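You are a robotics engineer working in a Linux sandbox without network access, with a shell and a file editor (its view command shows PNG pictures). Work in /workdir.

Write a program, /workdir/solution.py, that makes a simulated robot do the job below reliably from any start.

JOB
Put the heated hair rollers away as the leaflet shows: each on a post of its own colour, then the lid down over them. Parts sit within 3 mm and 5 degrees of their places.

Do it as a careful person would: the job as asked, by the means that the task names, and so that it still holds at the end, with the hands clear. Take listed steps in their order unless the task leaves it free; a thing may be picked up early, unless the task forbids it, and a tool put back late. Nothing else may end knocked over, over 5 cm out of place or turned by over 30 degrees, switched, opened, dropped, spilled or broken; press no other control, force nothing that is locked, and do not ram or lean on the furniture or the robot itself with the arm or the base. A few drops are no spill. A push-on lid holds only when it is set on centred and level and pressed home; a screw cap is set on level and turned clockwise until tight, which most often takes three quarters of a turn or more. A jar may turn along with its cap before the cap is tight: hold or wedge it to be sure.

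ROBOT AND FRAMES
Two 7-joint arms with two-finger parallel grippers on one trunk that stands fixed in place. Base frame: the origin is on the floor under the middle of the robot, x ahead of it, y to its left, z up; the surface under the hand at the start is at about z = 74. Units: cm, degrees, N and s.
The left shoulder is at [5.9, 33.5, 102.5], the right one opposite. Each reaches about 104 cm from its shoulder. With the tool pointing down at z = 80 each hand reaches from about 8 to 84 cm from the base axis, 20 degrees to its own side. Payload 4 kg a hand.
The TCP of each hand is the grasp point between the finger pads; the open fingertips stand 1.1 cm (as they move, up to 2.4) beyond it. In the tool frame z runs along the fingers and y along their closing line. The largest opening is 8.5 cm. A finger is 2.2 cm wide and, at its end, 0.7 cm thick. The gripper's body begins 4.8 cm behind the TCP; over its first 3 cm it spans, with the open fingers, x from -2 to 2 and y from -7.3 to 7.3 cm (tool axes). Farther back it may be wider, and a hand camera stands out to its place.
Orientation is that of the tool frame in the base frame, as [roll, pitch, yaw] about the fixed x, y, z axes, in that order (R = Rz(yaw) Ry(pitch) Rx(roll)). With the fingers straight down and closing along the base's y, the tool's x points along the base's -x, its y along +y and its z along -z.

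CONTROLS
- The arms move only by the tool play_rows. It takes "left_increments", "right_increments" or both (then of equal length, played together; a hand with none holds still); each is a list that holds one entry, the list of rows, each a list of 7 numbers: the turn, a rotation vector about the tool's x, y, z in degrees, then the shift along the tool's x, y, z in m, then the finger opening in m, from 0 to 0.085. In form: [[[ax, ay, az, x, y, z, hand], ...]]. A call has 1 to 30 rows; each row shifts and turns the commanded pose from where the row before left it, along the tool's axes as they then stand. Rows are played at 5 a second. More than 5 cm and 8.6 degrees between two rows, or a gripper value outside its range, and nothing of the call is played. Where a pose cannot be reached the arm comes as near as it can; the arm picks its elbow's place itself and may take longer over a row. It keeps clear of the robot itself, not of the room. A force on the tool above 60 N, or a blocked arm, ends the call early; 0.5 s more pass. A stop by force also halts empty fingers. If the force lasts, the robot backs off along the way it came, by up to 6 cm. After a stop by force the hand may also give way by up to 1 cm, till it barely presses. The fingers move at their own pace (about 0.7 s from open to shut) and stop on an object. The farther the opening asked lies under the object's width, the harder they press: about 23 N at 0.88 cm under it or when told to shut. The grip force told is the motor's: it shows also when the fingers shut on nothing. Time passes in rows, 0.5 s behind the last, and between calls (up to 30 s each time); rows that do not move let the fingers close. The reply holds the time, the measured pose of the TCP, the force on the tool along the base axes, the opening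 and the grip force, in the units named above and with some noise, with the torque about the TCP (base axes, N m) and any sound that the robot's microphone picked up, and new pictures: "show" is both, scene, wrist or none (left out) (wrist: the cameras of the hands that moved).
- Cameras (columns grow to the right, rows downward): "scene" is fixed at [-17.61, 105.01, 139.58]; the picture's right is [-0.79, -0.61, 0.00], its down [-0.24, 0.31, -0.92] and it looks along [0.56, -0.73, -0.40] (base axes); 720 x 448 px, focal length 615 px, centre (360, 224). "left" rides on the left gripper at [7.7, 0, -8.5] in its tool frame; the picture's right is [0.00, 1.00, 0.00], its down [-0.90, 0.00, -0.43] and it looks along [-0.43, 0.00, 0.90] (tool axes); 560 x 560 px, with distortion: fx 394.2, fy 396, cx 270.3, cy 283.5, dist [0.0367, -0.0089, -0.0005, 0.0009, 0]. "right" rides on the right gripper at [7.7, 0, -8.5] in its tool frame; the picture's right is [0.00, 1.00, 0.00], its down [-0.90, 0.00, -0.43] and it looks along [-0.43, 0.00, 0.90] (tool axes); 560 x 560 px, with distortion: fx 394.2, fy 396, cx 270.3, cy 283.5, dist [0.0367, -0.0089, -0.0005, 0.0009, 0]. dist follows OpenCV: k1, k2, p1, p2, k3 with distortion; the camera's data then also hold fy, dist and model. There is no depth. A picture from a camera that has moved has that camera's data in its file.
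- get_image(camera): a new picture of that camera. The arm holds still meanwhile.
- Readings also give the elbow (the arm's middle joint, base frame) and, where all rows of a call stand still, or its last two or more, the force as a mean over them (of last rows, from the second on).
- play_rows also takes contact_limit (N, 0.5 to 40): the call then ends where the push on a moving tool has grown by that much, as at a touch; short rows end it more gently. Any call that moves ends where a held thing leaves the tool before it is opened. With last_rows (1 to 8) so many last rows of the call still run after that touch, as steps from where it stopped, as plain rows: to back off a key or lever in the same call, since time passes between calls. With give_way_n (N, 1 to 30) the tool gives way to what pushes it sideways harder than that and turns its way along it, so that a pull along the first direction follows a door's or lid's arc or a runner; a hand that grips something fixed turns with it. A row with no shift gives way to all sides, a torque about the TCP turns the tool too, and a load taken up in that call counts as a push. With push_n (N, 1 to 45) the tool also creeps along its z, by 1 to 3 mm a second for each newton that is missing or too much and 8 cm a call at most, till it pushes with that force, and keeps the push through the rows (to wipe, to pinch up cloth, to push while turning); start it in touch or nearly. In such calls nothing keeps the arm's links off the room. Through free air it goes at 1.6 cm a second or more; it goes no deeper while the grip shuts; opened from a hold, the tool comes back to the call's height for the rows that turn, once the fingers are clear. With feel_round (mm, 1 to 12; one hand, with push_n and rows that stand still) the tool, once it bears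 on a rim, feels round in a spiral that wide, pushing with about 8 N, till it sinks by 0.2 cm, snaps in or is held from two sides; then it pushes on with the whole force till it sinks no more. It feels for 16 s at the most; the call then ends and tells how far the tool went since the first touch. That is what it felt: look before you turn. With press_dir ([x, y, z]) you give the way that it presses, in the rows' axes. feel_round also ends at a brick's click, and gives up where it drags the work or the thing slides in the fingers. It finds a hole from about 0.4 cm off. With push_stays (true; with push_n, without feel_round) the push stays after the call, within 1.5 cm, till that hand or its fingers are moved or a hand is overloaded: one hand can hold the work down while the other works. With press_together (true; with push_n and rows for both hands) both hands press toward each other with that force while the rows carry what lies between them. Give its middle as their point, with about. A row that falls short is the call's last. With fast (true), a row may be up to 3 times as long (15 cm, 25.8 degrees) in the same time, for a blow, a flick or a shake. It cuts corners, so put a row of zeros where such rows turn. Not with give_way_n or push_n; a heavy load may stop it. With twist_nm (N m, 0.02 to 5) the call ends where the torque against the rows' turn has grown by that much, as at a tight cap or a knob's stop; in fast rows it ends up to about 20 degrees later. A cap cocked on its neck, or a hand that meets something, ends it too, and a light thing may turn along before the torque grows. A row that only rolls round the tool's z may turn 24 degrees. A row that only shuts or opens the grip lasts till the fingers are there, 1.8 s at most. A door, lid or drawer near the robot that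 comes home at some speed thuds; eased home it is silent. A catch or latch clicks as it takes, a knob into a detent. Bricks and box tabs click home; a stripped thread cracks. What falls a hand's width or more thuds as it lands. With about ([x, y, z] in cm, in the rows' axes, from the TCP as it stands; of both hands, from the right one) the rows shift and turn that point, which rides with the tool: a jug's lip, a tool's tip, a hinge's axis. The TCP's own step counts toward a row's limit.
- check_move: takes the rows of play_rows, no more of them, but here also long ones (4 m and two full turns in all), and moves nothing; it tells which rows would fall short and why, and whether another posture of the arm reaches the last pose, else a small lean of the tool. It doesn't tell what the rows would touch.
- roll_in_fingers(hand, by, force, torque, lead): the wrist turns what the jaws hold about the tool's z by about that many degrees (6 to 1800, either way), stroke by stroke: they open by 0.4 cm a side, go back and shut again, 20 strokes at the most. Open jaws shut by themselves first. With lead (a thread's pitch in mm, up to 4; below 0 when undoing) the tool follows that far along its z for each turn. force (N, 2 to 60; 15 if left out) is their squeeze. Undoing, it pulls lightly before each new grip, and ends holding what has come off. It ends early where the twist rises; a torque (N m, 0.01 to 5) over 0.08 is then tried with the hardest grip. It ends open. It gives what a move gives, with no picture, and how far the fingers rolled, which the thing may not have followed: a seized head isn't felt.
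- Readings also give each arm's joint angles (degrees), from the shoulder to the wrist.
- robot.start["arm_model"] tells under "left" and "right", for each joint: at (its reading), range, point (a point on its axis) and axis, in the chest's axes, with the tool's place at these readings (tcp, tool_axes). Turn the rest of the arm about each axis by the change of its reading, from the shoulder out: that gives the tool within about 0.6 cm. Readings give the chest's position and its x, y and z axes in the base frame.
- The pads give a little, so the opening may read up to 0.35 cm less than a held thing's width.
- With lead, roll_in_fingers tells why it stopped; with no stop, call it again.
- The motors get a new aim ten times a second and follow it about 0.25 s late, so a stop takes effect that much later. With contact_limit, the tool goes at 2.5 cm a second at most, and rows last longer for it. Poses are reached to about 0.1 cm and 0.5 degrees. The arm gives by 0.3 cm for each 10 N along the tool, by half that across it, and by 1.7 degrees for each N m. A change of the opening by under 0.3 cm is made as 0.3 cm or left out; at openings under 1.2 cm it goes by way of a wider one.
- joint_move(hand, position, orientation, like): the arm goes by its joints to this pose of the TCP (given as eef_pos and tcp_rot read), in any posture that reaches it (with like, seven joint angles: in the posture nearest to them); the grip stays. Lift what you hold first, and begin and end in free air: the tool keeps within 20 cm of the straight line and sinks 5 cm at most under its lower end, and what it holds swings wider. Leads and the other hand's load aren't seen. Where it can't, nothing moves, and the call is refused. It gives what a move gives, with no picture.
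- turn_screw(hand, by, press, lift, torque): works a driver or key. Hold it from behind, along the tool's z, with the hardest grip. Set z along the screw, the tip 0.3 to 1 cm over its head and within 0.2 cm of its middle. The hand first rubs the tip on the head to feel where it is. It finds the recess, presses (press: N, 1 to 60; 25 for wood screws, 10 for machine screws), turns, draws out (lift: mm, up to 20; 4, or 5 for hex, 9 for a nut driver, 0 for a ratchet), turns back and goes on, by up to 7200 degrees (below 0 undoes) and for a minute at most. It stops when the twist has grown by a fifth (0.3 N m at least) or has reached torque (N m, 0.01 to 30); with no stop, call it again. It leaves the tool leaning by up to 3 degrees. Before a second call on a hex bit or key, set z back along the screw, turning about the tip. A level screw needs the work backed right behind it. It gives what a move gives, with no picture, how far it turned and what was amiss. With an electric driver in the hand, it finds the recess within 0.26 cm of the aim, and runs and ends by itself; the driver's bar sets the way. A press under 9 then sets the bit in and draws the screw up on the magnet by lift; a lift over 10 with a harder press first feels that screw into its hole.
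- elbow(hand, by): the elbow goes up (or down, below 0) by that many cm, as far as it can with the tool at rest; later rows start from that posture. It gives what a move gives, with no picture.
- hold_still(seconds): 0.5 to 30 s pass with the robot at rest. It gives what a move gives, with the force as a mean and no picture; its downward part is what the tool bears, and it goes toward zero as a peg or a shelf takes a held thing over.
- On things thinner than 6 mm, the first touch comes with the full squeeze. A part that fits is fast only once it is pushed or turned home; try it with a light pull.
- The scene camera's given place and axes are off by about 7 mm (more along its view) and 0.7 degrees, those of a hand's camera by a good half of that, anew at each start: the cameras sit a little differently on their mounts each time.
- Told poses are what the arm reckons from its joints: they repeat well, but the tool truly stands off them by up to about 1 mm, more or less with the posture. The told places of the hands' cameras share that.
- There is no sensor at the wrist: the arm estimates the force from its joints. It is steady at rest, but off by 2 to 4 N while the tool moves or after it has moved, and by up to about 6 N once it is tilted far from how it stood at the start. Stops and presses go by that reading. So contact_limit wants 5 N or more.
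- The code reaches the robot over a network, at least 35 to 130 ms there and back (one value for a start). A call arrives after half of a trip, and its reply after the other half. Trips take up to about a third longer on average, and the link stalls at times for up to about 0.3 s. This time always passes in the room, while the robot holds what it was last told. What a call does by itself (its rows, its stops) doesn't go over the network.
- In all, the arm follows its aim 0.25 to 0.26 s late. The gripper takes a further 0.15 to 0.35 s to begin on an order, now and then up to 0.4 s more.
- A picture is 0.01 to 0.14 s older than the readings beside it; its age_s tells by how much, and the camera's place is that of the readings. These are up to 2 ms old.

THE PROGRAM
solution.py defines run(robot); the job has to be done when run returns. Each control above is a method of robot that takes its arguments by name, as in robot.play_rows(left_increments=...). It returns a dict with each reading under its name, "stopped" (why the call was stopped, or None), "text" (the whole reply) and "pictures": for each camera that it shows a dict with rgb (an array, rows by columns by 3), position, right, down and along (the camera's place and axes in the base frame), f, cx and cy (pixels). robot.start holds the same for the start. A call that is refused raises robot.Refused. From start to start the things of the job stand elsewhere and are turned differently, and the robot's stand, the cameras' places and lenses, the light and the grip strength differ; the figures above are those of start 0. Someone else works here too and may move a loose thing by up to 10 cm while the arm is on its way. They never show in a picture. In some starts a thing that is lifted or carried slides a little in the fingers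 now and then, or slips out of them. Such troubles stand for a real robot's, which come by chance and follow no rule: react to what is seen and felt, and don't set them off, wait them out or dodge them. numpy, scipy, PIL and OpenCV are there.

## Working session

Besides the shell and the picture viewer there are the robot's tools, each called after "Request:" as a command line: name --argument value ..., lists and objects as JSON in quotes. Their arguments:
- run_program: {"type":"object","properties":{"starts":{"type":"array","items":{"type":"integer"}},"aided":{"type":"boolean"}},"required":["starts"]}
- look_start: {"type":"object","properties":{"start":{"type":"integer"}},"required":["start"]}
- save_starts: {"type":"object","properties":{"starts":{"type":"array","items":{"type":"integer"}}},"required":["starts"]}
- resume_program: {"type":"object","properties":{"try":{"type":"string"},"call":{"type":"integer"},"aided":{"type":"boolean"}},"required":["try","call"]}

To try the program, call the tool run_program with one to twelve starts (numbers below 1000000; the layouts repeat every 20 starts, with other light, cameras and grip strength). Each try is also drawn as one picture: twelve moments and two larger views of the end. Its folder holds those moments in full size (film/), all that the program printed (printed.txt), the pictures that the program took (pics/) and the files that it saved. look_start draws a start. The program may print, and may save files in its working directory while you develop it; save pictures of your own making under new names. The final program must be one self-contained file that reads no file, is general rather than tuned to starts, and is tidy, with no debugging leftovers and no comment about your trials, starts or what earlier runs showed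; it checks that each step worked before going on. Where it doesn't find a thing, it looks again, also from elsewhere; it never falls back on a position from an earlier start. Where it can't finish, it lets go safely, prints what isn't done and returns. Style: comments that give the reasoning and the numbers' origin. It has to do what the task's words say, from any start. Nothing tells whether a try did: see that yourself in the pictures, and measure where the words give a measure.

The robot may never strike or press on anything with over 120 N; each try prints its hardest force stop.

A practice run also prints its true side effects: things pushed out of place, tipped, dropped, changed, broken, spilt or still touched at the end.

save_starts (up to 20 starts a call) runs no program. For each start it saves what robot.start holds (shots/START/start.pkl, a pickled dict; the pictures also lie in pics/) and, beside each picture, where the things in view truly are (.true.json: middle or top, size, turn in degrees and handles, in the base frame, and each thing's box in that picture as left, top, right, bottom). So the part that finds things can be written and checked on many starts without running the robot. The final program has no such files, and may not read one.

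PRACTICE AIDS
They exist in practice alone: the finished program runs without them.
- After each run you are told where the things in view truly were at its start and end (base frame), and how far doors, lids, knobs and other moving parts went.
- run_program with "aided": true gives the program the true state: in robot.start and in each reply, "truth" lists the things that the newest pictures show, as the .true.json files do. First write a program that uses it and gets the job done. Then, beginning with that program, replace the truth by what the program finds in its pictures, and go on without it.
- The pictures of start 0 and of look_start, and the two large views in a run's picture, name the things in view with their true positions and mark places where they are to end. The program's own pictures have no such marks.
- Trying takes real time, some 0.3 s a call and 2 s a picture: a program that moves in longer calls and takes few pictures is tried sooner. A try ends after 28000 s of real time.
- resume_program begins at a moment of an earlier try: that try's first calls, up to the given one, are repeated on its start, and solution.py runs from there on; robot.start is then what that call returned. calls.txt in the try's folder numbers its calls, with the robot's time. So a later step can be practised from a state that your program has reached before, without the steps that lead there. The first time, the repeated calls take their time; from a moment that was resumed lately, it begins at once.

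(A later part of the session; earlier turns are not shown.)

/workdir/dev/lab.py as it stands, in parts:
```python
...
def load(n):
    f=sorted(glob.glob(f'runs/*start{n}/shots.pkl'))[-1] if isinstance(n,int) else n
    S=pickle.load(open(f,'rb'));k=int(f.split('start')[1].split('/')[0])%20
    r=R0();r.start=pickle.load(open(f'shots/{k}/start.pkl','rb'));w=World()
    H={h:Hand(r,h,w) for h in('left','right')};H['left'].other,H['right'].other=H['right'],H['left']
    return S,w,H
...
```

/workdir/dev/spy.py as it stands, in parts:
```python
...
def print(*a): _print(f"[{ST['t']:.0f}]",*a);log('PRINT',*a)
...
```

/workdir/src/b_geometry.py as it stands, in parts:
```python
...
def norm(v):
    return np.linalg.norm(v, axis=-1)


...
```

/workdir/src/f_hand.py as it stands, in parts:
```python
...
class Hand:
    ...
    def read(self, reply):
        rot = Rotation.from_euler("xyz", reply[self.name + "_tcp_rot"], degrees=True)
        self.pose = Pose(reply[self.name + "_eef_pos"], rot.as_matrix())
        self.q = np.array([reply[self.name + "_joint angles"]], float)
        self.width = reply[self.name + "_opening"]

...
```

View /workdir/view/a.jpg

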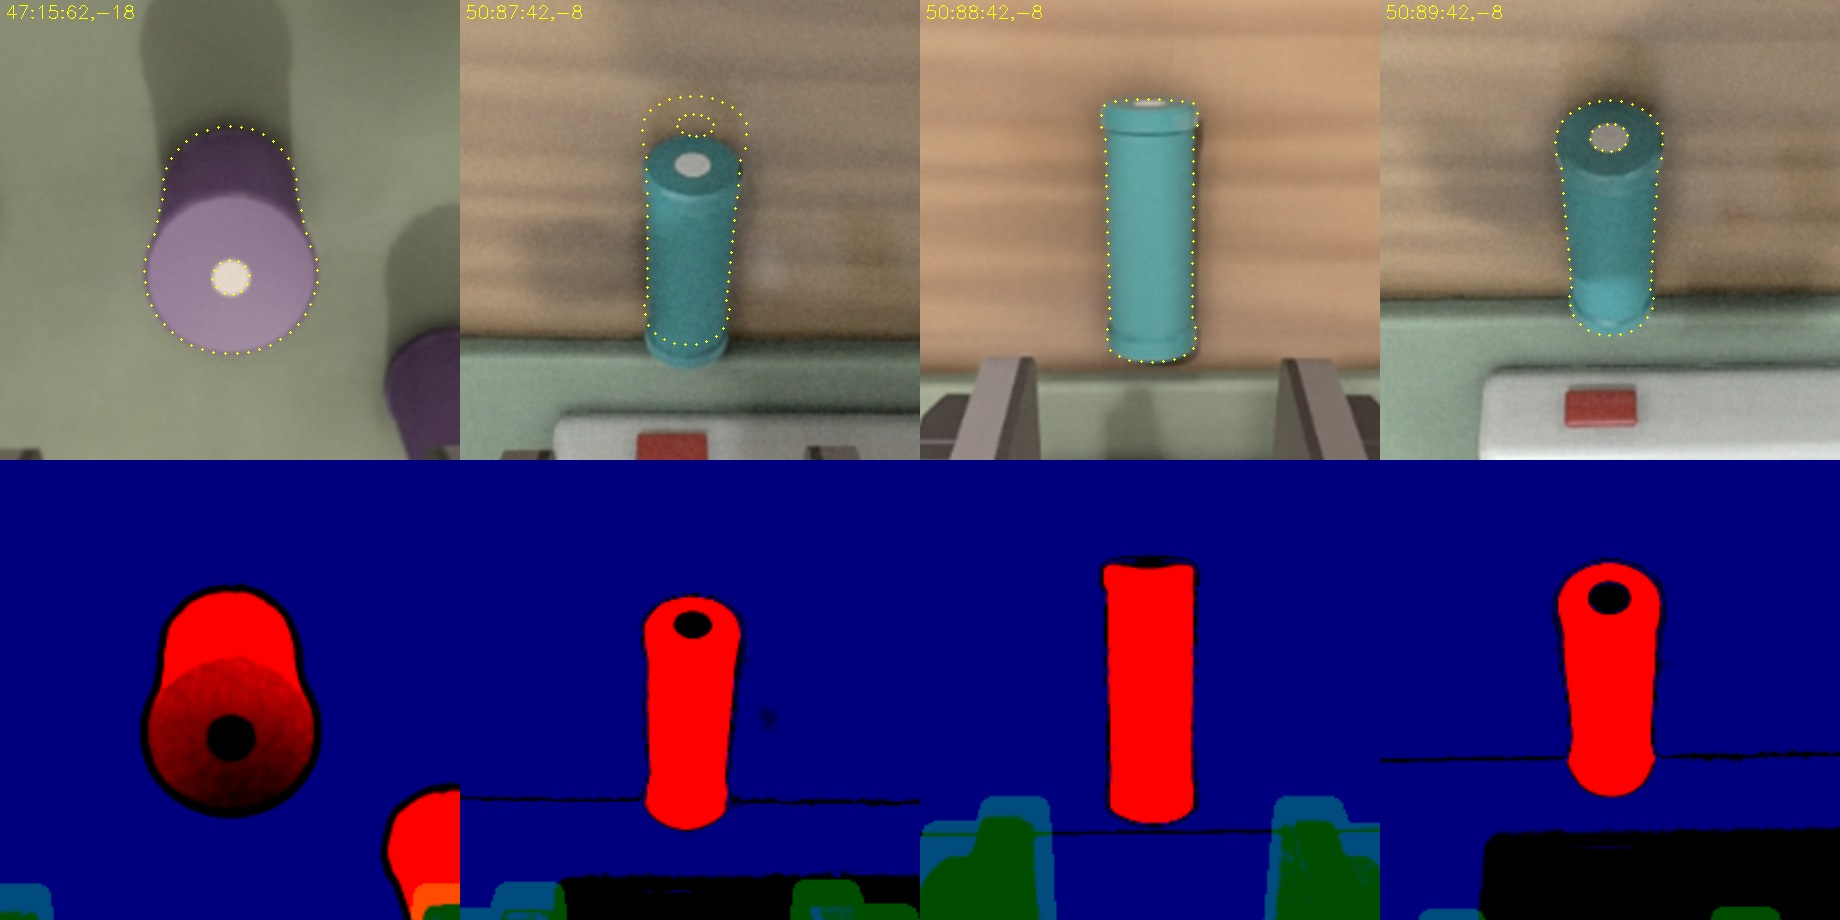

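```bash
cd /workdir; cat > dev/k2.py <<'E'
# jumps of stored roller poses against the truth, over whole runs
exec(open('dev/lab2.py').read())
for n in eval(sys.argv[1]):
    S,w,H=load(n);known={};prev=set()
    for i,s in enumerate(S[:-1]):
        bad=set()
        for k,p,R,e in S[i+1]['loose']:
            T=[t for t in s['truth'] or [] if k in t['name']]
            if not T or i<12: continue
            t=min(T,key=lambda t:norm(p-t['centre']));d=norm(p-t['centre'])
            o=min([(norm(p-q),norm(q-t['centre'])) for k2,q,_,_ in s['loose'] if k2==k],default=(9,9))
            if .35<d<4 and o[0]>1e-6: print(f"{n}:{i}:{p[0]:.0f},{p[1]:.0f}",s['tag'],k,'L' if abs(R[2,2])<.7 else '',f'err {d:.2f} was {o[1]:.2f}',p-t['centre'])
E
export OMP_NUM_THREADS=1; python dev/k2.py "[43,45,47,53,59,50,44]"
```

```text
43:31:42,10 lower purple L err 1.50 was 9.00 [ 0.   -0.05 -1.5 ]
43:36:47,48 lower purple  err 1.50 was 9.00 [ 0.1   0.05 -1.5 ]
43:40:64,-7 lower pink  err 0.43 was 0.34 [-0.11 -0.42  0.02]
43:42:64,-7 onto_post pink  err 0.39 was 0.43 [-0.06 -0.39 -0.01]
43:61:46,-20 lower pink L err 1.40 was 9.00 [ 0.1  -0.05 -1.4 ]
43:66:65,4 lower pink  err 1.41 was 9.00 [ 0.1  -0.15 -1.4 ]
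45:24:45,-9 take teal L err 0.49 was 0.26 [ 0.24 -0.14 -0.41]
45:46:36,-4 lower purple L err 1.10 was 9.00 [ 0.  -0.1 -1.1]
45:51:40,46 lower purple  err 1.50 was 9.00 [ 0.   0.  -1.5]
45:71:36,-4 lower pink L err 1.51 was 33.47 [-0.1  0.1 -1.5]
45:81:36,-4 lower pink L err 1.50 was 9.00 [ 0.   0.1 -1.5]
45:111:40,46 lower teal  err 1.60 was 9.00 [ 0.   0.  -1.6]
47:22:62,-11 lower pink  err 0.39 was 0.22 [-0.1  -0.15 -0.35]
47:38:36,-13 lower purple L err 1.60 was 9.00 [-0.1   0.05 -1.6 ]
47:43:44,46 lower purple  err 1.50 was 9.00 [ 0.    0.05 -1.5 ]
47:63:38,-25 lower pink L err 1.50 was 42.30 [ 0.   -0.05 -1.5 ]
47:73:45,-8 lower teal  err 0.57 was 0.06 [-0.28  0.49 -0.1 ]
47:73:52,-13 lower teal  err 1.50 was 9.01 [-0.1  -0.05 -1.5 ]
47:78:38,-25 lower pink L err 1.40 was 9.00 [ 0.1  -0.05 -1.4 ]
47:86:45,-8 take teal  err 0.88 was 0.05 [-0.17  0.18  0.85]
53:35:40,20 lower purple L err 1.51 was 9.00 [-0.17 -0.07 -1.5 ]
53:40:40,59 lower purple  err 1.51 was 9.00 [ 0.03  0.13 -1.5 ]
53:65:40,20 lower pink L err 1.51 was 9.00 [-0.17 -0.07 -1.5 ]
53:70:40,59 lower pink  err 1.60 was 9.00 [-0.07  0.03 -1.6 ]
59:12:56,-11 look_at pink  err 1.05 was 0.04 [0.01 0.36 0.99]
59:15:56,-12 take pink  err 0.39 was 0.13 [-0.16  0.16 -0.32]
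59:16:56,-12 take pink  err 0.36 was 0.39 [-0.1   0.15 -0.31]
59:28:50,51 lower purple  err 1.51 was 79.55 [-0.1  0.1 -1.5]
59:38:36,-3 lower purple L err 1.50 was 9.00 [ 0.   0.1 -1.5]
59:43:50,51 lower purple  err 1.51 was 9.00 [-0.1  0.1 -1.5]
59:50:43,-13 take teal L err 1.05 was 0.07 [-0.69 -0.21 -0.76]
59:50:44,-20 take pink L err 0.43 was 0.09 [-0.43 -0.07 -0.03]
59:51:43,-13 take teal L err 0.58 was 1.05 [-0.58 -0.01  0.01]
59:68:36,-3 lower pink L err 1.50 was 9.00 [ 0.1  0.  -1.5]
59:69:44,-13 onto_table teal L err 1.23 was 0.14 [ 0.63 -0.1  -1.05]
59:93:42,34 lower teal  err 1.40 was 64.66 [ 0.   0.  -1.4]
59:103:42,-20 lower teal L err 1.45 was 9.00 [ 0.1   0.   -1.45]
50:12:76,-35 look_at teal  err 0.37 was 0.08 [ 0.25 -0.27 -0.02]
50:14:41,-18 take pink  err 0.60 was 0.21 [-0.24 -0.17 -0.52]
50:16:79,-26 look_at pink  err 0.43 was 0.09 [ 0.34 -0.25  0.  ]
50:19:79,-26 lower pink  err 0.63 was 0.43 [ 0.41 -0.48  0.01]
50:21:79,-26 onto_post pink  err 0.60 was 0.63 [ 0.38 -0.46  0.01]
50:22:71,-28 take purple  err 1.31 was 0.14 [-0.05  0.05  1.3 ]
50:26:41,-18 onto_post pink  err 0.67 was 0.13 [-0.39 -0.54 -0.01]
50:26:43,-8 onto_post teal L err 0.36 was 0.33 [-0.3  -0.2   0.03]
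50:32:79,-26 take pink  err 0.36 was 0.07 [ 0.03 -0.36  0.04]
50:50:37,-24 lower pink L err 1.51 was 34.56 [ 0.15 -0.1  -1.5 ]
50:60:42,18 lower pink L err 1.50 was 9.00 [ 0.05  0.1  -1.5 ]
50:80:42,-8 lower teal L err 1.03 was 0.28 [-1.02 -0.14  0.06]
50:87:43,-8 take teal L err 0.45 was 1.03 [-0.43  0.09 -0.05]
50:92:39,24 lower teal  err 1.60 was 9.00 [-0.05  0.   -1.6 ]
44:19:44,-7 lower pink  err 0.44 was 0.15 [-0.34 -0.29 -0.  ]
44:21:44,-7 onto_post pink  err 0.36 was 0.44 [-0.29 -0.22  0.  ]
```

```bash
cd /workdir && wc -l src/*.py && cat src/a_head.py src/b_geometry.py src/c_arm.py
```

```text
   40 src/a_head.py
  150 src/b_geometry.py
  103 src/c_arm.py
  137 src/d_world.py
  357 src/e_finding.py
  176 src/e_vision.py
  232 src/f_hand.py
  117 src/g_plan.py
  353 src/h_job.py
 1665 total
"""Puts the heated hair rollers away in the leaflet's order: purple, pink, teal, then the lid.

Everything is found with the two hand cameras, by fitting the known shapes to the edges in the
pictures. Each thing is measured again just before it is gripped, and once more in the fingers
just before it is set down, so a thing that has been moved or has slid is followed.
Lengths are in cm, angles in degrees, forces in N, places in the base frame.
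"""
from collections import Counter, namedtuple
from functools import lru_cache
from itertools import islice, product

import cv2
import numpy as np
from scipy.spatial.transform import Rotation

# Sizes of the things, triangulated from close pictures; boxes are given as x, y, z.
TABLE = 74.0                            # the working height that the task gives
TABLE_FRONT, TABLE_BACK = 42.0, 39.0    # from the board's middle to the table's front edge and to the back wall
SIDE_WALL, SIDE_WALL_FRONT = 58.5, 33.0  # from the board's middle to the wall on the right and to its front end
BOARD = np.array([33.0, 70.0, 1.0])
LEAFLET_WIDTH, LEAFLET_LENGTH, LEAFLET_LEAN, LEAFLET_GAP = 42.3, 29.9, 29.5, 2.0
HEATER = np.array([17.2, 24.4, 4.2])    # x points from the teal row to the purple one
DECK = np.array([16.0, 23.1])           # the dark plate that carries the posts; the lid fits round it
LEDGE = 3.4                             # height of the white rim that the lid rests on
POST = 4.6
LENGTH, DOT = 6.2, 0.4                  # of every roller; radius of the white dot on its closed end
RIM, WAIST = 0.6, 0.08                  # length of the rim at each end, and how much thinner the roller is between
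LID = np.array([16.8, 23.8, 8.2])
HANDLE = np.array([1.55, 7.0, 2.4])
CLEAR = TABLE + 13.0                    # 1.4 cm over the tallest thing, the lid's handle

# In the leaflet's order. row is the x of the posts in the heater's frame, pitch their spacing.
Kind = namedtuple("Kind", "name radius post_radius row pitch count")
KINDS = (Kind("purple", 1.90, 0.9, 4.92, 5.525, 4),
         Kind("pink", 1.50, 0.7, -0.51, 5.525, 4),
         Kind("teal", 1.15, 0.5, -5.43, 4.42, 5))


class Mishap(Exception):
    """A step did not work; the hand is made free and the job is planned anew."""


# ---------------------------------------------------------------- geometry

X, Y, Z = np.eye(3)
DOWN = np.diag([-1.0, 1.0, -1.0])       # the tool pointing down and closing along y


def norm(v):
    return np.linalg.norm(v, axis=-1)


def unit(v):
    return v / np.maximum(norm(v), 1e-9)[..., None]


def wrap(degrees, period=360):
    return (degrees + period / 2) % period - period / 2


def heading(v):
    return np.degrees(np.arctan2(v[..., 1], v[..., 0]))


def angle(a, b):
    return np.degrees(np.arctan2(norm(np.cross(a, b)), (a * b).sum(-1)))


def turns(axis, degrees):
    """Rotation matrices about a unit axis, for one angle or an array of them."""
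    a = np.radians(np.asarray(degrees, float))[..., None, None]
    k = np.cross(np.eye(3), axis)
    return np.eye(3) + np.sin(a) * k + (1 - np.cos(a)) * (k @ k)


def swing(a, b, share=1.0):
    """The shortest turn from direction a to direction b, or a share of it."""
    return turns(unit(np.cross(a, b)), share * angle(a, b))


def circle(count):
    """Points on the unit circle in the xy plane."""
    return turns(Z, np.arange(count) * 360 / count) @ X


def grid(*axes):
    return np.stack(np.meshgrid(*axes, indexing="ij"), -1).reshape(-1, len(axes))


class Pose:
    """Places p with axes R (in columns), one or an array. a @ b chains them, a(points) maps points."""

    def __init__(self, p=(0.0, 0.0, 0.0), R=np.eye(3)):
        shape = np.broadcast_shapes(np.shape(p)[:-1], np.shape(R)[:-2])
        self.p = np.broadcast_to(np.asarray(p, float), shape + (3,))
        self.R = np.broadcast_to(R, shape + (3, 3))
        self.x, self.y, self.z = self.R[..., 0], self.R[..., 1], self.R[..., 2]

    def __matmul__(self, other):
        return Pose(self.p + (self.R @ other.p[..., None])[..., 0], self.R @ other.R)

    def __call__(self, points):
        return points @ self.R.swapaxes(-1, -2) + (self.p if self.p.ndim == 1 else self.p[..., None, :])

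    def __add__(self, shift):
        return Pose(self.p + shift, self.R)

    def __getitem__(self, index):
        return Pose(self.p[index], self.R[index])

    def __len__(self):
        return len(self.p)

    def __bool__(self):
        return self.p.size > 0

    def inverse(self):
        return Pose(-(self.p[..., None, :] @ self.R)[..., 0, :], self.R.swapaxes(-1, -2))

    def raised_to(self, z):
        return self + np.maximum(0.0, z - self.p[..., 2:]) * Z


def join(*poses):
    return Pose(np.vstack([a.p.reshape(-1, 3) for a in poses]), np.vstack([a.R.reshape(-1, 3, 3) for a in poses]))


def nudge(six):
    """The small motion made of a shift and a rotation vector."""
    return Pose(six[:3], Rotation.from_rotvec(six[3:], degrees=True).as_matrix())


def line(a, b, long_way=False, step=3.5):
    """Poses from a (left out) to b, within the limits of a row (5 cm, 8.6 degrees). The tool's z
    swings the short way while the tool rolls about it, so it never leans more than at the ends."""
    rest = (swing(a.z, b.z) @ a.R).T @ b.R
    roll = heading(rest[:, 0])
    roll -= long_way * np.copysign(360, roll)
    count = int(max(norm(b.p - a.p) / step, np.hypot(roll, angle(a.z, b.z)) / 7)) + 1
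    share = np.arange(1, count + 1) / count
    return Pose(a.p + share[:, None] * (b.p - a.p), swing(a.z, b.z, share) @ a.R @ turns(Z, share * roll))


class Solid:
    """A box or, if round, a cylinder about its z axis; the pose is that of its middle."""

    def __init__(self, pose, size, round=False):
        self.pose, self.half, self.round = pose, np.asarray(size, float) / 2, round

    def moved(self, frame):
        return Solid(frame @ self.pose, 2 * self.half, self.round)

    def grown(self, by):
        return Solid(self.pose, 2 * (self.half + by), self.round)

    def distance(self, points):
        """From the surface; below 0 inside."""
        q = np.abs((points - self.pose.p) @ self.pose.R)
        if self.round:
            gaps = np.hypot(q[..., 0], q[..., 1]) - self.half[0], q[..., 2] - self.half[2]
        else:
            gaps = np.moveaxis(q - self.half, -1, 0)
        return np.sqrt(sum(np.maximum(g, 0) ** 2 for g in gaps)) + np.minimum(np.max(gaps, 0), 0)

    def hides(self, eye, points, grow=0.0):
        """Whether the sight line from eye to each point passes through the solid grown by so much."""
        o, d, half = (eye - self.pose.p) @ self.pose.R, (points - eye) @ self.pose.R + 1e-9, self.half + grow
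        ends = np.stack([(-half - o) / d, (half - o) / d])
        enter, leave = ends.min(0).max(-1), ends.max(0).min(-1)
        hit = (enter < leave) & (leave > 0) & (enter < 1)
        if self.round:
            nearest = np.clip(-(d[..., :2] @ o[:2]) / (d[..., :2] ** 2).sum(-1), enter, np.minimum(leave, 1))
            hit &= norm(o[:2] + nearest[..., None] * d[..., :2]) < half[0]
        return hit

    def skin(self, spacing):
        """Points on the surface."""
        axes = [np.linspace(-h, h, int(2 * h / spacing) + 2) for h in self.half]
        if self.round:
            return self.pose((circle(12) * self.half[0] + axes[2][:, None, None] * Z).reshape(-1, 3))
        points = grid(*axes)
        return self.pose(points[(np.abs(points) > self.half - 1e-6).any(1)])


def box(low, high, frame=Pose()):
    return Solid(frame @ Pose(np.add(low, high) / 2), np.abs(np.subtract(high, low)))


def rod(a, b, radius):
    return Solid(Pose((a + b) / 2, swing(Z, b - a)), (2 * radius, 2 * radius, norm(b - a)), round=True)


# ---------------------------------------------------------------- the robot's shape and joints

def finger_tip(opening):
    """How far the fingertips stand beyond the TCP: the fingers swing back as they open."""
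    return np.interp(opening, [2.3, 3.8, 5.0, 6.5, 8.5], [2.4, 2.3, 2.1, 1.8, 1.15])


def jaw_boxes(opening):
    """What the hand's own camera sees of it, in the tool frame: (box, gap to keep from other things).
    The sizes are the task's, filled in from pictures that one hand took of the other."""
    inner, tip = opening / 2, finger_tip(opening)
    parts = [(box((-2, -7.4, -9.5), (2, 7.4, -4.6)), 0.8)]
    for side in (-1, 1):
        parts += [(box((-1.1, side * inner, tip - 0.65), (1.1, side * (inner + 0.7), tip)), 0.15),
                  (box((-1.1, side * inner, tip - 3.9), (1.1, side * (inner + 1.35), tip - 0.65)), 0.15),
                  (box((-1.4, side * inner, tip - 7.0), (1.4, side * (inner + 3.3), tip - 3.9)), 0.4)]
    return parts


@lru_cache(maxsize=None)
def hand_points(opening):
    """Points on the whole hand in the tool frame, and the gap that each is to keep."""
    parts = jaw_boxes(opening) + [(rod(-18 * Z, -7 * Z, 3.9), 1.0),                    # body
                                  (box((-5.6, -1.8, -13), (-3, 1.8, -8)), 1.0),        # plug
                                  (box((3.5, -2.5, -12.5), (10, 2.5, -7.5)), 1.2),     # camera
                                  (box((3.5, -5.5, -18), (9, 5.5, -15)), 1.5)]         # wrist module
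    skins = [solid.skin(0.5 + 1.8 * gap) for solid, gap in parts]
    return np.vstack(skins), np.concatenate([np.full(len(s), gap) for s, (_, gap) in zip(skins, parts)])


class Arm:
    """Kinematics from robot.start["arm_model"]; q holds one posture in each row."""

    def __init__(self, start, name):
        model = start["arm_model"][name]
        self.points = np.add(model["point"], start["chest position"])
        self.axes = unit(np.array(model["axis"]))
        self.tool = Pose(np.add(model["tcp"], start["chest position"]), np.array(model["tool_axes"]).T)
        self.low, self.high = np.array(model["range"]).T
        # Kept as it is with all joints at 0, where the arm stands straight up.
        points, axes, tool = self.forward(-np.array([model["at"]]))
        self.points, self.axes, self.tool = points[0], axes[0], tool[0]
        self.shoulder = np.append(self.points[0, :2], self.points[1, 2])
        self.upper, self.fore, self.hand = np.diff([*self.points[[1, 3, 5], 2], self.tool.p[2]])

    def forward(self, q):
        """The joints' places and axes, and the tool's pose."""
        R, shift = np.broadcast_to(np.eye(3), (len(q), 3, 3)), np.zeros((len(q), 3))
        points, axes = [], []
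        for point, axis, degrees in zip(self.points, self.axes, q.T):
            points.append(R @ point + shift)
            axes.append(R @ axis)
            R = R @ turns(axis, degrees)
            shift = points[-1] - R @ point
        return np.stack(points, 1), np.stack(axes, 1), Pose(shift, R) @ self.tool

    def stretch(self, tool):
        """The distance from shoulder to wrist, as a share of the straight arm's."""
        return norm(tool.p - self.hand * tool.z - self.shoulder) / (self.upper + self.fore)

    def follow(self, q, tool):
        """The least change of the joints that brings the tool there, which is how rows move the arm.
        Lengths count in units of 30 cm, about the hand's, so that they weigh like radians."""
        for _ in range(2):
            points, axes, now = self.forward(q)
            J = np.concatenate([np.cross(axes, now.p[:, None] - points) / 30, axes], 2)
            error = np.hstack([(tool.p - now.p) / 30, Rotation.from_matrix(tool.R @ now.R.swapaxes(1, 2)).as_rotvec()])
            q = q + np.degrees(J @ np.linalg.solve(J.swapaxes(1, 2) @ J + 1e-4 * np.eye(6), error[..., None]))[..., 0]
        return q

    def rough_postures(self, tool, swivel, bend):
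        """Postures, good to 2 degrees, with the elbow swung by swivel off its highest place and the
        wrist bent the way of bend's sign. Tool poses or swivels may come as arrays."""
        span = tool.p - self.hand * tool.z - self.shoulder
        length, n = norm(span)[..., None], unit(span)
        along = np.clip((length ** 2 + self.upper ** 2 - self.fore ** 2) / (2 * length), -self.upper, self.upper)
        up, swivel = unit(Z - n[..., 2:] * n), np.radians(swivel)[..., None]
        upper = along * n + np.sqrt(self.upper ** 2 - along ** 2) * (np.cos(swivel) * up + np.sin(swivel) * np.cross(up, n))
        q1, q2 = heading(upper), angle(upper, Z)
        A = turns(Z, q1) @ turns(Y, q2)
        fore = np.einsum("nji,nj->ni", A, span - upper)
        q3, q4 = heading(fore), angle(fore, Z)
        W = (A @ turns(Z, q3) @ turns(Y, q4)).swapaxes(1, 2) @ tool.R @ self.tool.R.T
        q5, q6, q7 = heading(W[..., 2]), angle(W[..., 2], Z), 180 - heading(W[:, 2])
        q = np.stack([q1, q2, q3, q4, q5, q6, q7], 1) * np.round(self.axes[:, 1] + self.axes[:, 2])
        return wrap(np.where(q[:, [5]] * bend < 0, q * [1, 1, 1, 1, 1, -1, 1] + [0, 0, 0, 0, 180, 0, 180], q))

    def postures(self, tool):
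        """Postures for one tool pose: the elbow up to 60 degrees off its highest place, the wrist bent either way."""
        if not 0.33 < self.stretch(tool) < 0.99:
            return np.zeros((0, 7))
        return self.follow(np.vstack([self.rough_postures(tool, np.arange(-60, 61, 15), bend) for bend in (1, -1)]), tool)

    def freedom(self, q):
        """Degrees left to the nearest joint limit; the elbow's limit is the nearly straight arm."""
        return np.minimum(q - self.low, self.high - q).min(-1)

    def links(self, q):
        """Shoulder, elbow, wrist and the back of the gripper."""
        points, _, tool = self.forward(q)
        return points[:, 1], points[:, 3], points[:, 5], tool.p - 18 * tool.z
```

```bash
cd /workdir && cat src/d_world.py src/e_vision.py
```

```text
# ---------------------------------------------------------------- what stands where

SURE = 0.7      # evidence from which on a roller's closed end counts as known; one clear sight of an end gives 1


class Roller:
    """Its pose is that of its middle, with z toward the closed end."""

    def __init__(self, kind, pose):
        self.kind, self.pose = kind, pose
        self.end_proof = 0.0        # evidence that z does point to the closed end
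        self.inspections = 0

    def solid(self):
        return Solid(self.pose, (2 * self.kind.radius, 2 * self.kind.radius, LENGTH), round=True)

    def upright(self):
        return self.pose.z[2] > 0.7


class Post:
    """place is the foot of the post in the heater's frame."""

    def __init__(self, kind, index):
        self.kind, self.filled = kind, False
        self.place = np.array([kind.row, (index - (kind.count - 1) / 2) * kind.pitch, HEATER[2]])

    def seat(self, heater):
        return heater @ Pose(self.place + LENGTH / 2 * Z)

    def solid(self, heater):
        if self.filled:
            return Roller(self.kind, self.seat(heater)).solid()
        return rod(heater(self.place), heater(self.place + POST * Z), self.kind.post_radius)


def lying(direction):
    """The axes of a roller on its side whose closed end points that way (degrees); x is up."""
    return turns(Z, direction) @ np.array([Z, -Y, X]).T


def block(size, frame):
    """A box that stands on the frame's origin."""
    return Solid(frame @ Pose(size[2] / 2 * Z), size)


def lid_solids(lid):
    return [block(LID, lid), block(HANDLE, lid @ Pose(LID[2] * Z))]


class World:
    """Board, heater and lid are given by the middle of their undersides, the leaflet by its span in y."""

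    def __init__(self):
        self.board = self.leaflet = self.heater = self.lid = None
        self.posts = [Post(kind, i) for kind in KINDS for i in range(kind.count)]
        self.loose = []
        self.lid_in_hand = False
        self.trail = None           # where something was last lost from sight
        self.setbacks = Counter()   # tries of (a roller or a whole kind, hand, grip) since a roller was last seated

    def pose_of(self, thing):
        """Of a loose roller or of "lid"; None if it is lost from sight."""
        return self.lid if thing == "lid" else thing.pose if thing in self.loose else None

    def missing(self):
        """How many things are not accounted for."""
        rollers = (len(self.free_posts(kind)) - sum(roller.kind is kind for roller in self.loose) for kind in KINDS)
        return sum(max(0, count) for count in rollers) + (not self.heater) + (not self.lid)

    def free_posts(self, kind):
        return [post for post in self.posts if post.kind is kind and not post.filled]

    def off_board(self, points):
        """How far outside the board's outline, below 0 on it."""
        return (np.abs(points - self.board.p) - BOARD / 2)[..., :2].max(-1)

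    def surface(self, points, margin=0.0):
        return TABLE + BOARD[2] * (self.off_board(points) < margin)

    def leaflet_foot(self):
        """The leaflet leans back along this frame's z."""
        return Pose((self.board.p[0] + BOARD[0] / 2 + LEAFLET_GAP, 0, TABLE), turns(Y, LEAFLET_LEAN))

    def leaflet_solid(self, depth):
        return box((0, self.leaflet[0], 0), (depth, self.leaflet[1], LEAFLET_LENGTH), self.leaflet_foot())

    def furniture(self):
        """The board has its fixed place on the table, so it also tells where the walls are."""
        x, y, _ = self.board.p
        return [box((x - TABLE_FRONT, -200, 0), (200, 200, TABLE)), block(BOARD, self.board), self.leaflet_solid(20),
                box((x + TABLE_BACK, -200, 0), (200, 200, 250)),
                box((x - SIDE_WALL_FRONT, -200, 0), (200, y - SIDE_WALL, 250))]

    def things(self, but=None):
        """All that is known to stand on the table, but for one roller, one post or "lid"."""
        solids = [roller.solid() for roller in self.loose if roller is not but]
        if self.heater:
            solids += [block(HEATER, self.heater)] + [post.solid(self.heater) for post in self.posts if post is not but]
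        if self.lid and but != "lid":
            solids += lid_solids(self.lid)
        return solids

    def slack(self, tools, opening, but=None):
        """For each solid and tool pose, the hand's distance as a multiple of the gap that it is to keep."""
        points, gaps = hand_points(round(opening, 1))
        points = tools(points)
        owner, index = np.nonzero(points[..., 2] < CLEAR + 1)
        low, slacks = points[owner, index], [(solid.distance(points) / gaps).min(1) for solid in self.furniture()]
        for solid in self.things(but):
            near = np.abs(low - solid.pose.p).max(1) < norm(solid.half) + 1.5
            slacks.append(np.full(len(tools), np.inf))
            np.minimum.at(slacks[-1], owner[near], solid.distance(low[near]) / gaps[index[near]])
        return np.array(slacks)

    def crowding(self, tools, opening, but=None):
        """A cost for each tool pose that grows as the hand nears things; endless where a gap is not kept."""
        slack = self.slack(tools, opening, but)
        return np.where(slack < 1, np.inf, 8 / np.clip(slack, 1, 8) - 1).sum(0)

    def free_spots(self, shoulder):
        """Bare, flat places in easy reach of that shoulder, the best first and at least 7 cm apart."""
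        x, y, _ = self.board.p
        spots = grid(np.arange(x - TABLE_FRONT + 14, x + 12, 1.5), np.arange(y - 42, y + 42, 1.5), [0.0])
        spots[:, 2] = self.surface(spots)
        room = np.min([solid.distance(spots + 3 * Z) for solid in self.things()], 0)
        reach = norm((spots - shoulder)[:, :2])
        # 4.5 cm keep a lying roller off the board's edge and leave the fingers room round it.
        good = (np.abs(self.off_board(spots)) > 4.5) & (room > 4.5) & (36 < reach) & (reach < 66)
        merit = np.minimum(room, 9) - np.abs(spots[:, 1] - y + 8) / 12 - np.abs(spots[:, 0] - x + 20) / 10
        chosen = []
        for spot in spots[good][np.argsort(-merit[good])]:
            if all(norm(spot - other) > 7 for other in chosen):
                chosen.append(spot)
        return np.reshape(chosen, (-1, 3))


# ---------------------------------------------------------------- pictures

# Hue (the direction of (ln R/G, ln B/G) as seen from grey), half its spread, and the saturations
# between which a pixel comes to count. From colour histograms; the lid's tint stays under 0.3.
COLOURS = {"purple": (63, 20, 0.28, 0.42), "pink": (19, 22, 0.20, 0.32), "teal": (180, 22, 0.25, 0.42),
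           "wood": (-53, 20, 0.15, 0.25), "green": (-125, 25, 0.10, 0.17)}
GREEN = np.array([-0.135, -0.19])       # the board's (ln R/G, ln B/G) in white light

# A convex piece of a thing. Its colour ends at its outline; with sign -1 it is a hole in that colour.
# waist narrows a roller between its rims.
Part = namedtuple("Part", "corners colour sign waist", defaults=[1, 1.0])
Edges = namedtuple("Edges", "view points normals pixels")
Fit = namedtuple("Fit", "pose matched quality")     # outline points that lie on an edge; their share of those in sight


def ramp(value, low, high):
    return np.clip((value - low) / (high - low), 0, 1)


def sample(image, pixels):
    """The image between its pixels; 0 outside it."""
    flat = pixels.reshape(-1, 2).astype(np.float32)
    rows = np.resize(flat, (len(flat) // 256 + 1, 256, 2))      # remap takes no list of over 32767
    values = cv2.remap(image, rows, None, cv2.INTER_LINEAR).reshape(-1, *image.shape[2:])
    return values[:len(flat)].reshape(pixels.shape[:-1] + image.shape[2:])


class View:
    """A picture from a hand's camera, sorted into the known colours."""

    def __init__(self, picture, hand):
        self.hand, self.tool, self.picture = hand, hand.pose, picture
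        self.told = Pose(picture["position"], np.array([picture[axis] for axis in ("right", "down", "along")]).T)
        self.jaws = [solid.moved(self.tool) for solid, _ in jaw_boxes(hand.width)]
        self.robot = self.jaws + hand.other.body(hand.other.q)
        self.load = hand.opaque_load()
        self.rgb = cv2.GaussianBlur(picture["rgb"].astype(np.float32), (0, 0), 0.8)
        self.bright = self.rgb.max(2)
        chroma = np.log((self.rgb[..., ::2] + 4) / (self.rgb[..., 1:2] + 4))    # the 4 calms the noise in the dark
        red, blue = chroma[..., 0], chroma[..., 1]
        # Each camera has its own cast. It is read off the board, the one thing that is greenish under any of them.
        greenish = (-0.25 < red) & (red < 0.12) & (blue < -0.12) & (red + blue < -0.15) & (self.bright > 60)
        if greenish.sum() > hand.green_seen:
            hand.green_seen, hand.cast = greenish.sum(), np.median(chroma[greenish], 0) - GREEN
        chroma = (chroma - hand.cast).astype(np.float32)
        hue, self.saturation = heading(chroma), norm(chroma)
        self.like = {name: ramp(np.abs(wrap(hue - middle)), spread + 5, spread - 5) * ramp(self.saturation, low, high)
                     * ramp(self.bright, 14, 26) for name, (middle, spread, low, high) in COLOURS.items()}
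        self.like["bare"] = self.like["wood"] + self.like["green"]
        # A dot is paler than what is round it, by a fifth even through the lid; that much counts as a step of 1.
        self.like["pale"] = 5 * np.log((self.rgb.min(2) + 4) / 260)

    def camera(self):
        return self.told @ self.hand.mount

    def pixels(self, points, camera=None):
        local = (camera or self.camera()).inverse()(points)
        depth = np.maximum(local[..., 2], 0.5)
        # Clipped well outside the picture, where the lens model would fold back.
        x, y = np.clip(local[..., 0] / depth, -1.5, 1.5), np.clip(local[..., 1] / depth, -1.5, 1.5)
        k1, k2, p1, p2, k3 = self.picture["dist"]
        r2 = x * x + y * y
        gain = 1 + r2 * (k1 + r2 * (k2 + r2 * k3)) + 2 * p1 * y + 2 * p2 * x
        return np.stack([self.picture["cx"] + self.picture["f"] * (x * gain + p2 * r2),
                         self.picture["cy"] + self.picture["fy"] * (y * gain + p1 * r2)], -1) - 0.5    # from a pixel's middle

    def scale(self, point):
        """Pixels to the cm there."""
        return self.picture["f"] / norm(point - self.camera().p)

    def commands(self, points):
        """Whether places on the table are seen well enough: from far off at a flat angle, a standing roller and
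        a lying one look alike. Distance over the sine of the elevation is to stay under 100 cm."""
        sight = self.camera().p - points
        return norm(sight) ** 2 < 100 * sight[..., 2]

    def at(self, image, points):
        return sample(image, self.pixels(points))

    def sees(self, points, blockers=()):
        """Which points are in the picture and not behind the robot or one of the blockers.
        They are raised a little for this, so that a blocker does not hide what lies on it."""
        pixels, eye = self.pixels(points), self.camera().p
        seen = ((pixels > 6) & (pixels < np.array(self.bright.shape[::-1]) - 7)).all(-1)
        for solid in self.robot + list(blockers):
            if seen.any():
                seen[seen] = ~solid.hides(eye, points[seen] + 0.2 * Z, 0.1)
        return seen

    def share(self, colour, points, blockers):
        """How much of the points is in sight, and how much of that has the colour."""
        seen = self.sees(points, blockers)
        return seen.mean(), self.at(self.like[colour], points)[seen].sum() / max(seen.sum(), 1)

    def without(self, solids):
        """An image that is 1, but 0 on the fingers, on the solids and 4 pixels round them."""
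        image = np.ones_like(self.bright)
        for solid in self.jaws + solids:
            pixels = self.pixels(solid.skin(2.0))
            pixels = pixels[(np.abs(pixels - len(image) / 2) < len(image)).all(1)]
            if len(pixels):
                hull = cv2.convexHull(np.round(pixels).astype(np.int32))
                cv2.polylines(cv2.fillConvexPoly(image, hull, 0), [hull], True, 0, 8)
        return image

    def outline(self, pose, part):
        """Points about 5 pixels apart on the outline of a part, in its own frame, and the outward normals."""
        pixels = self.pixels(pose(part.corners))
        first = cv2.convexHull(pixels.astype(np.float32), returnPoints=False)[:, 0]
        second = np.roll(first, -1)
        marks = np.append(0, np.cumsum(norm(pixels[second] - pixels[first])))
        count = int(np.clip(marks[-1] / 5, 12, 300))
        share, index = np.modf(np.interp((np.arange(count) + 0.5) / count * marks[-1], marks, np.arange(len(marks))))
        first, second = (ends[index.astype(int) % len(ends)] for ends in (first, second))
        points = part.corners[first] + share[:, None] * (part.corners[second] - part.corners[first])
        points[np.abs(points[:, 2]) < LENGTH / 2 - RIM, :2] *= part.waist
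        return points, unit(pixels[second] - pixels[first])[:, ::-1] * [1, -1]

    def edges(self, pose, parts, blockers, reach):
        """Along each normal of the parts' outlines, the strongest edge within reach (pixels) at which the
        colour changes the right way. Also how many outline points are in sight and could show one."""
        found, in_sight = [], 0
        offsets = np.arange(-reach - 2.5, reach + 2.6, 0.5)
        middle = offsets[5:-5]
        for part in parts:
            points, normals = self.outline(pose, part)
            seen = self.sees(pose(points), blockers)
            points, normals = points[seen], normals[seen]
            pixels = self.pixels(pose(points))
            lines = pixels[:, None] + offsets[:, None] * normals[:, None]
            like, rgb = sample(self.like[part.colour], lines), sample(self.rgb, lines)
            drop = part.sign * (like[:, :-10] - like[:, 10:])
            slope = norm(rgb[:, 7:-3] - rgb[:, 3:-7])
            best = (slope * ramp(drop, 0.2, 0.7) / (1 + (middle / reach) ** 2)).argmax(1)
            rows = np.arange(len(best))
            peak = np.maximum(slope - 0.6 * slope[rows, best, None], 0) * (np.abs(middle - middle[best, None]) < 2.1)
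            shift = peak @ middle / (peak.sum(1) + 1e-6)
            good = drop[rows, best] > 0.4
            found.append((points[good], normals[good], (pixels + shift[:, None] * normals)[good]))
            in_sight += np.where(good | (like.min(1, initial=1) < 0.5), 1, 0.3).sum()
        return Edges(self, *map(np.vstack, zip(*found))), in_sight


def misfit(edges, pose, mount):
    """In pixels, across the outline."""
    pixels = edges.view.pixels(pose(edges.points), edges.view.told @ mount)
    return ((pixels - edges.pixels) * edges.normals).sum(1)


def solve(residuals, x, sigma, weight, scale):
    """A robust least-squares step from x, for unknowns that are 0 give or take sigma.
    Residuals well over scale (pixels) belong to other edges and lose their say."""
    sigma, r = np.asarray(sigma, float), residuals(x)
    J = np.stack([(residuals(x + 0.01 * step) - r) / 0.01 for step in np.diag(sigma)], 1)
    now, change = x / np.maximum(sigma, 1e-9), np.zeros(len(x))
    for width in scale * np.array([4, 2.5, 1.5, 1, 1, 1]):
        w = weight / (1 + ((r + J @ change) / width) ** 2)
        change = -np.linalg.solve(J.T @ (w[:, None] * J) + np.eye(len(x)), J.T @ (w * r) + now)
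    return x + change * sigma


def fit(view, parts, pose, sigma, blockers=()):
    """Moves a thing until its parts' outlines lie on the picture's edges, which are first sought within 0.6 cm.
    sigma tells how far it may be off the given pose: along its own three axes, then about them."""
    x, mount = np.zeros(6), view.hand.mount
    reach = np.clip(0.6 * view.scale(pose(parts[0].corners.mean(0))), 6, 16)
    for within in (reach, (reach + 3) / 2, 3):
        edges, in_sight = view.edges(pose @ nudge(x), parts, blockers, within)
        if len(edges.points) < 8:
            return Fit(pose, 0, 0.0)
        # Neighbouring points err alike: together they count as 20 measurements that are good to half a pixel.
        x = solve(lambda x: misfit(edges, pose @ nudge(x), mount), x, sigma, 80 / len(edges.points), within / 4)
    matched = (np.abs(misfit(edges, pose @ nudge(x), mount)) < 1.3).sum()
    return Fit(pose @ nudge(x), matched, matched / in_sight)
```

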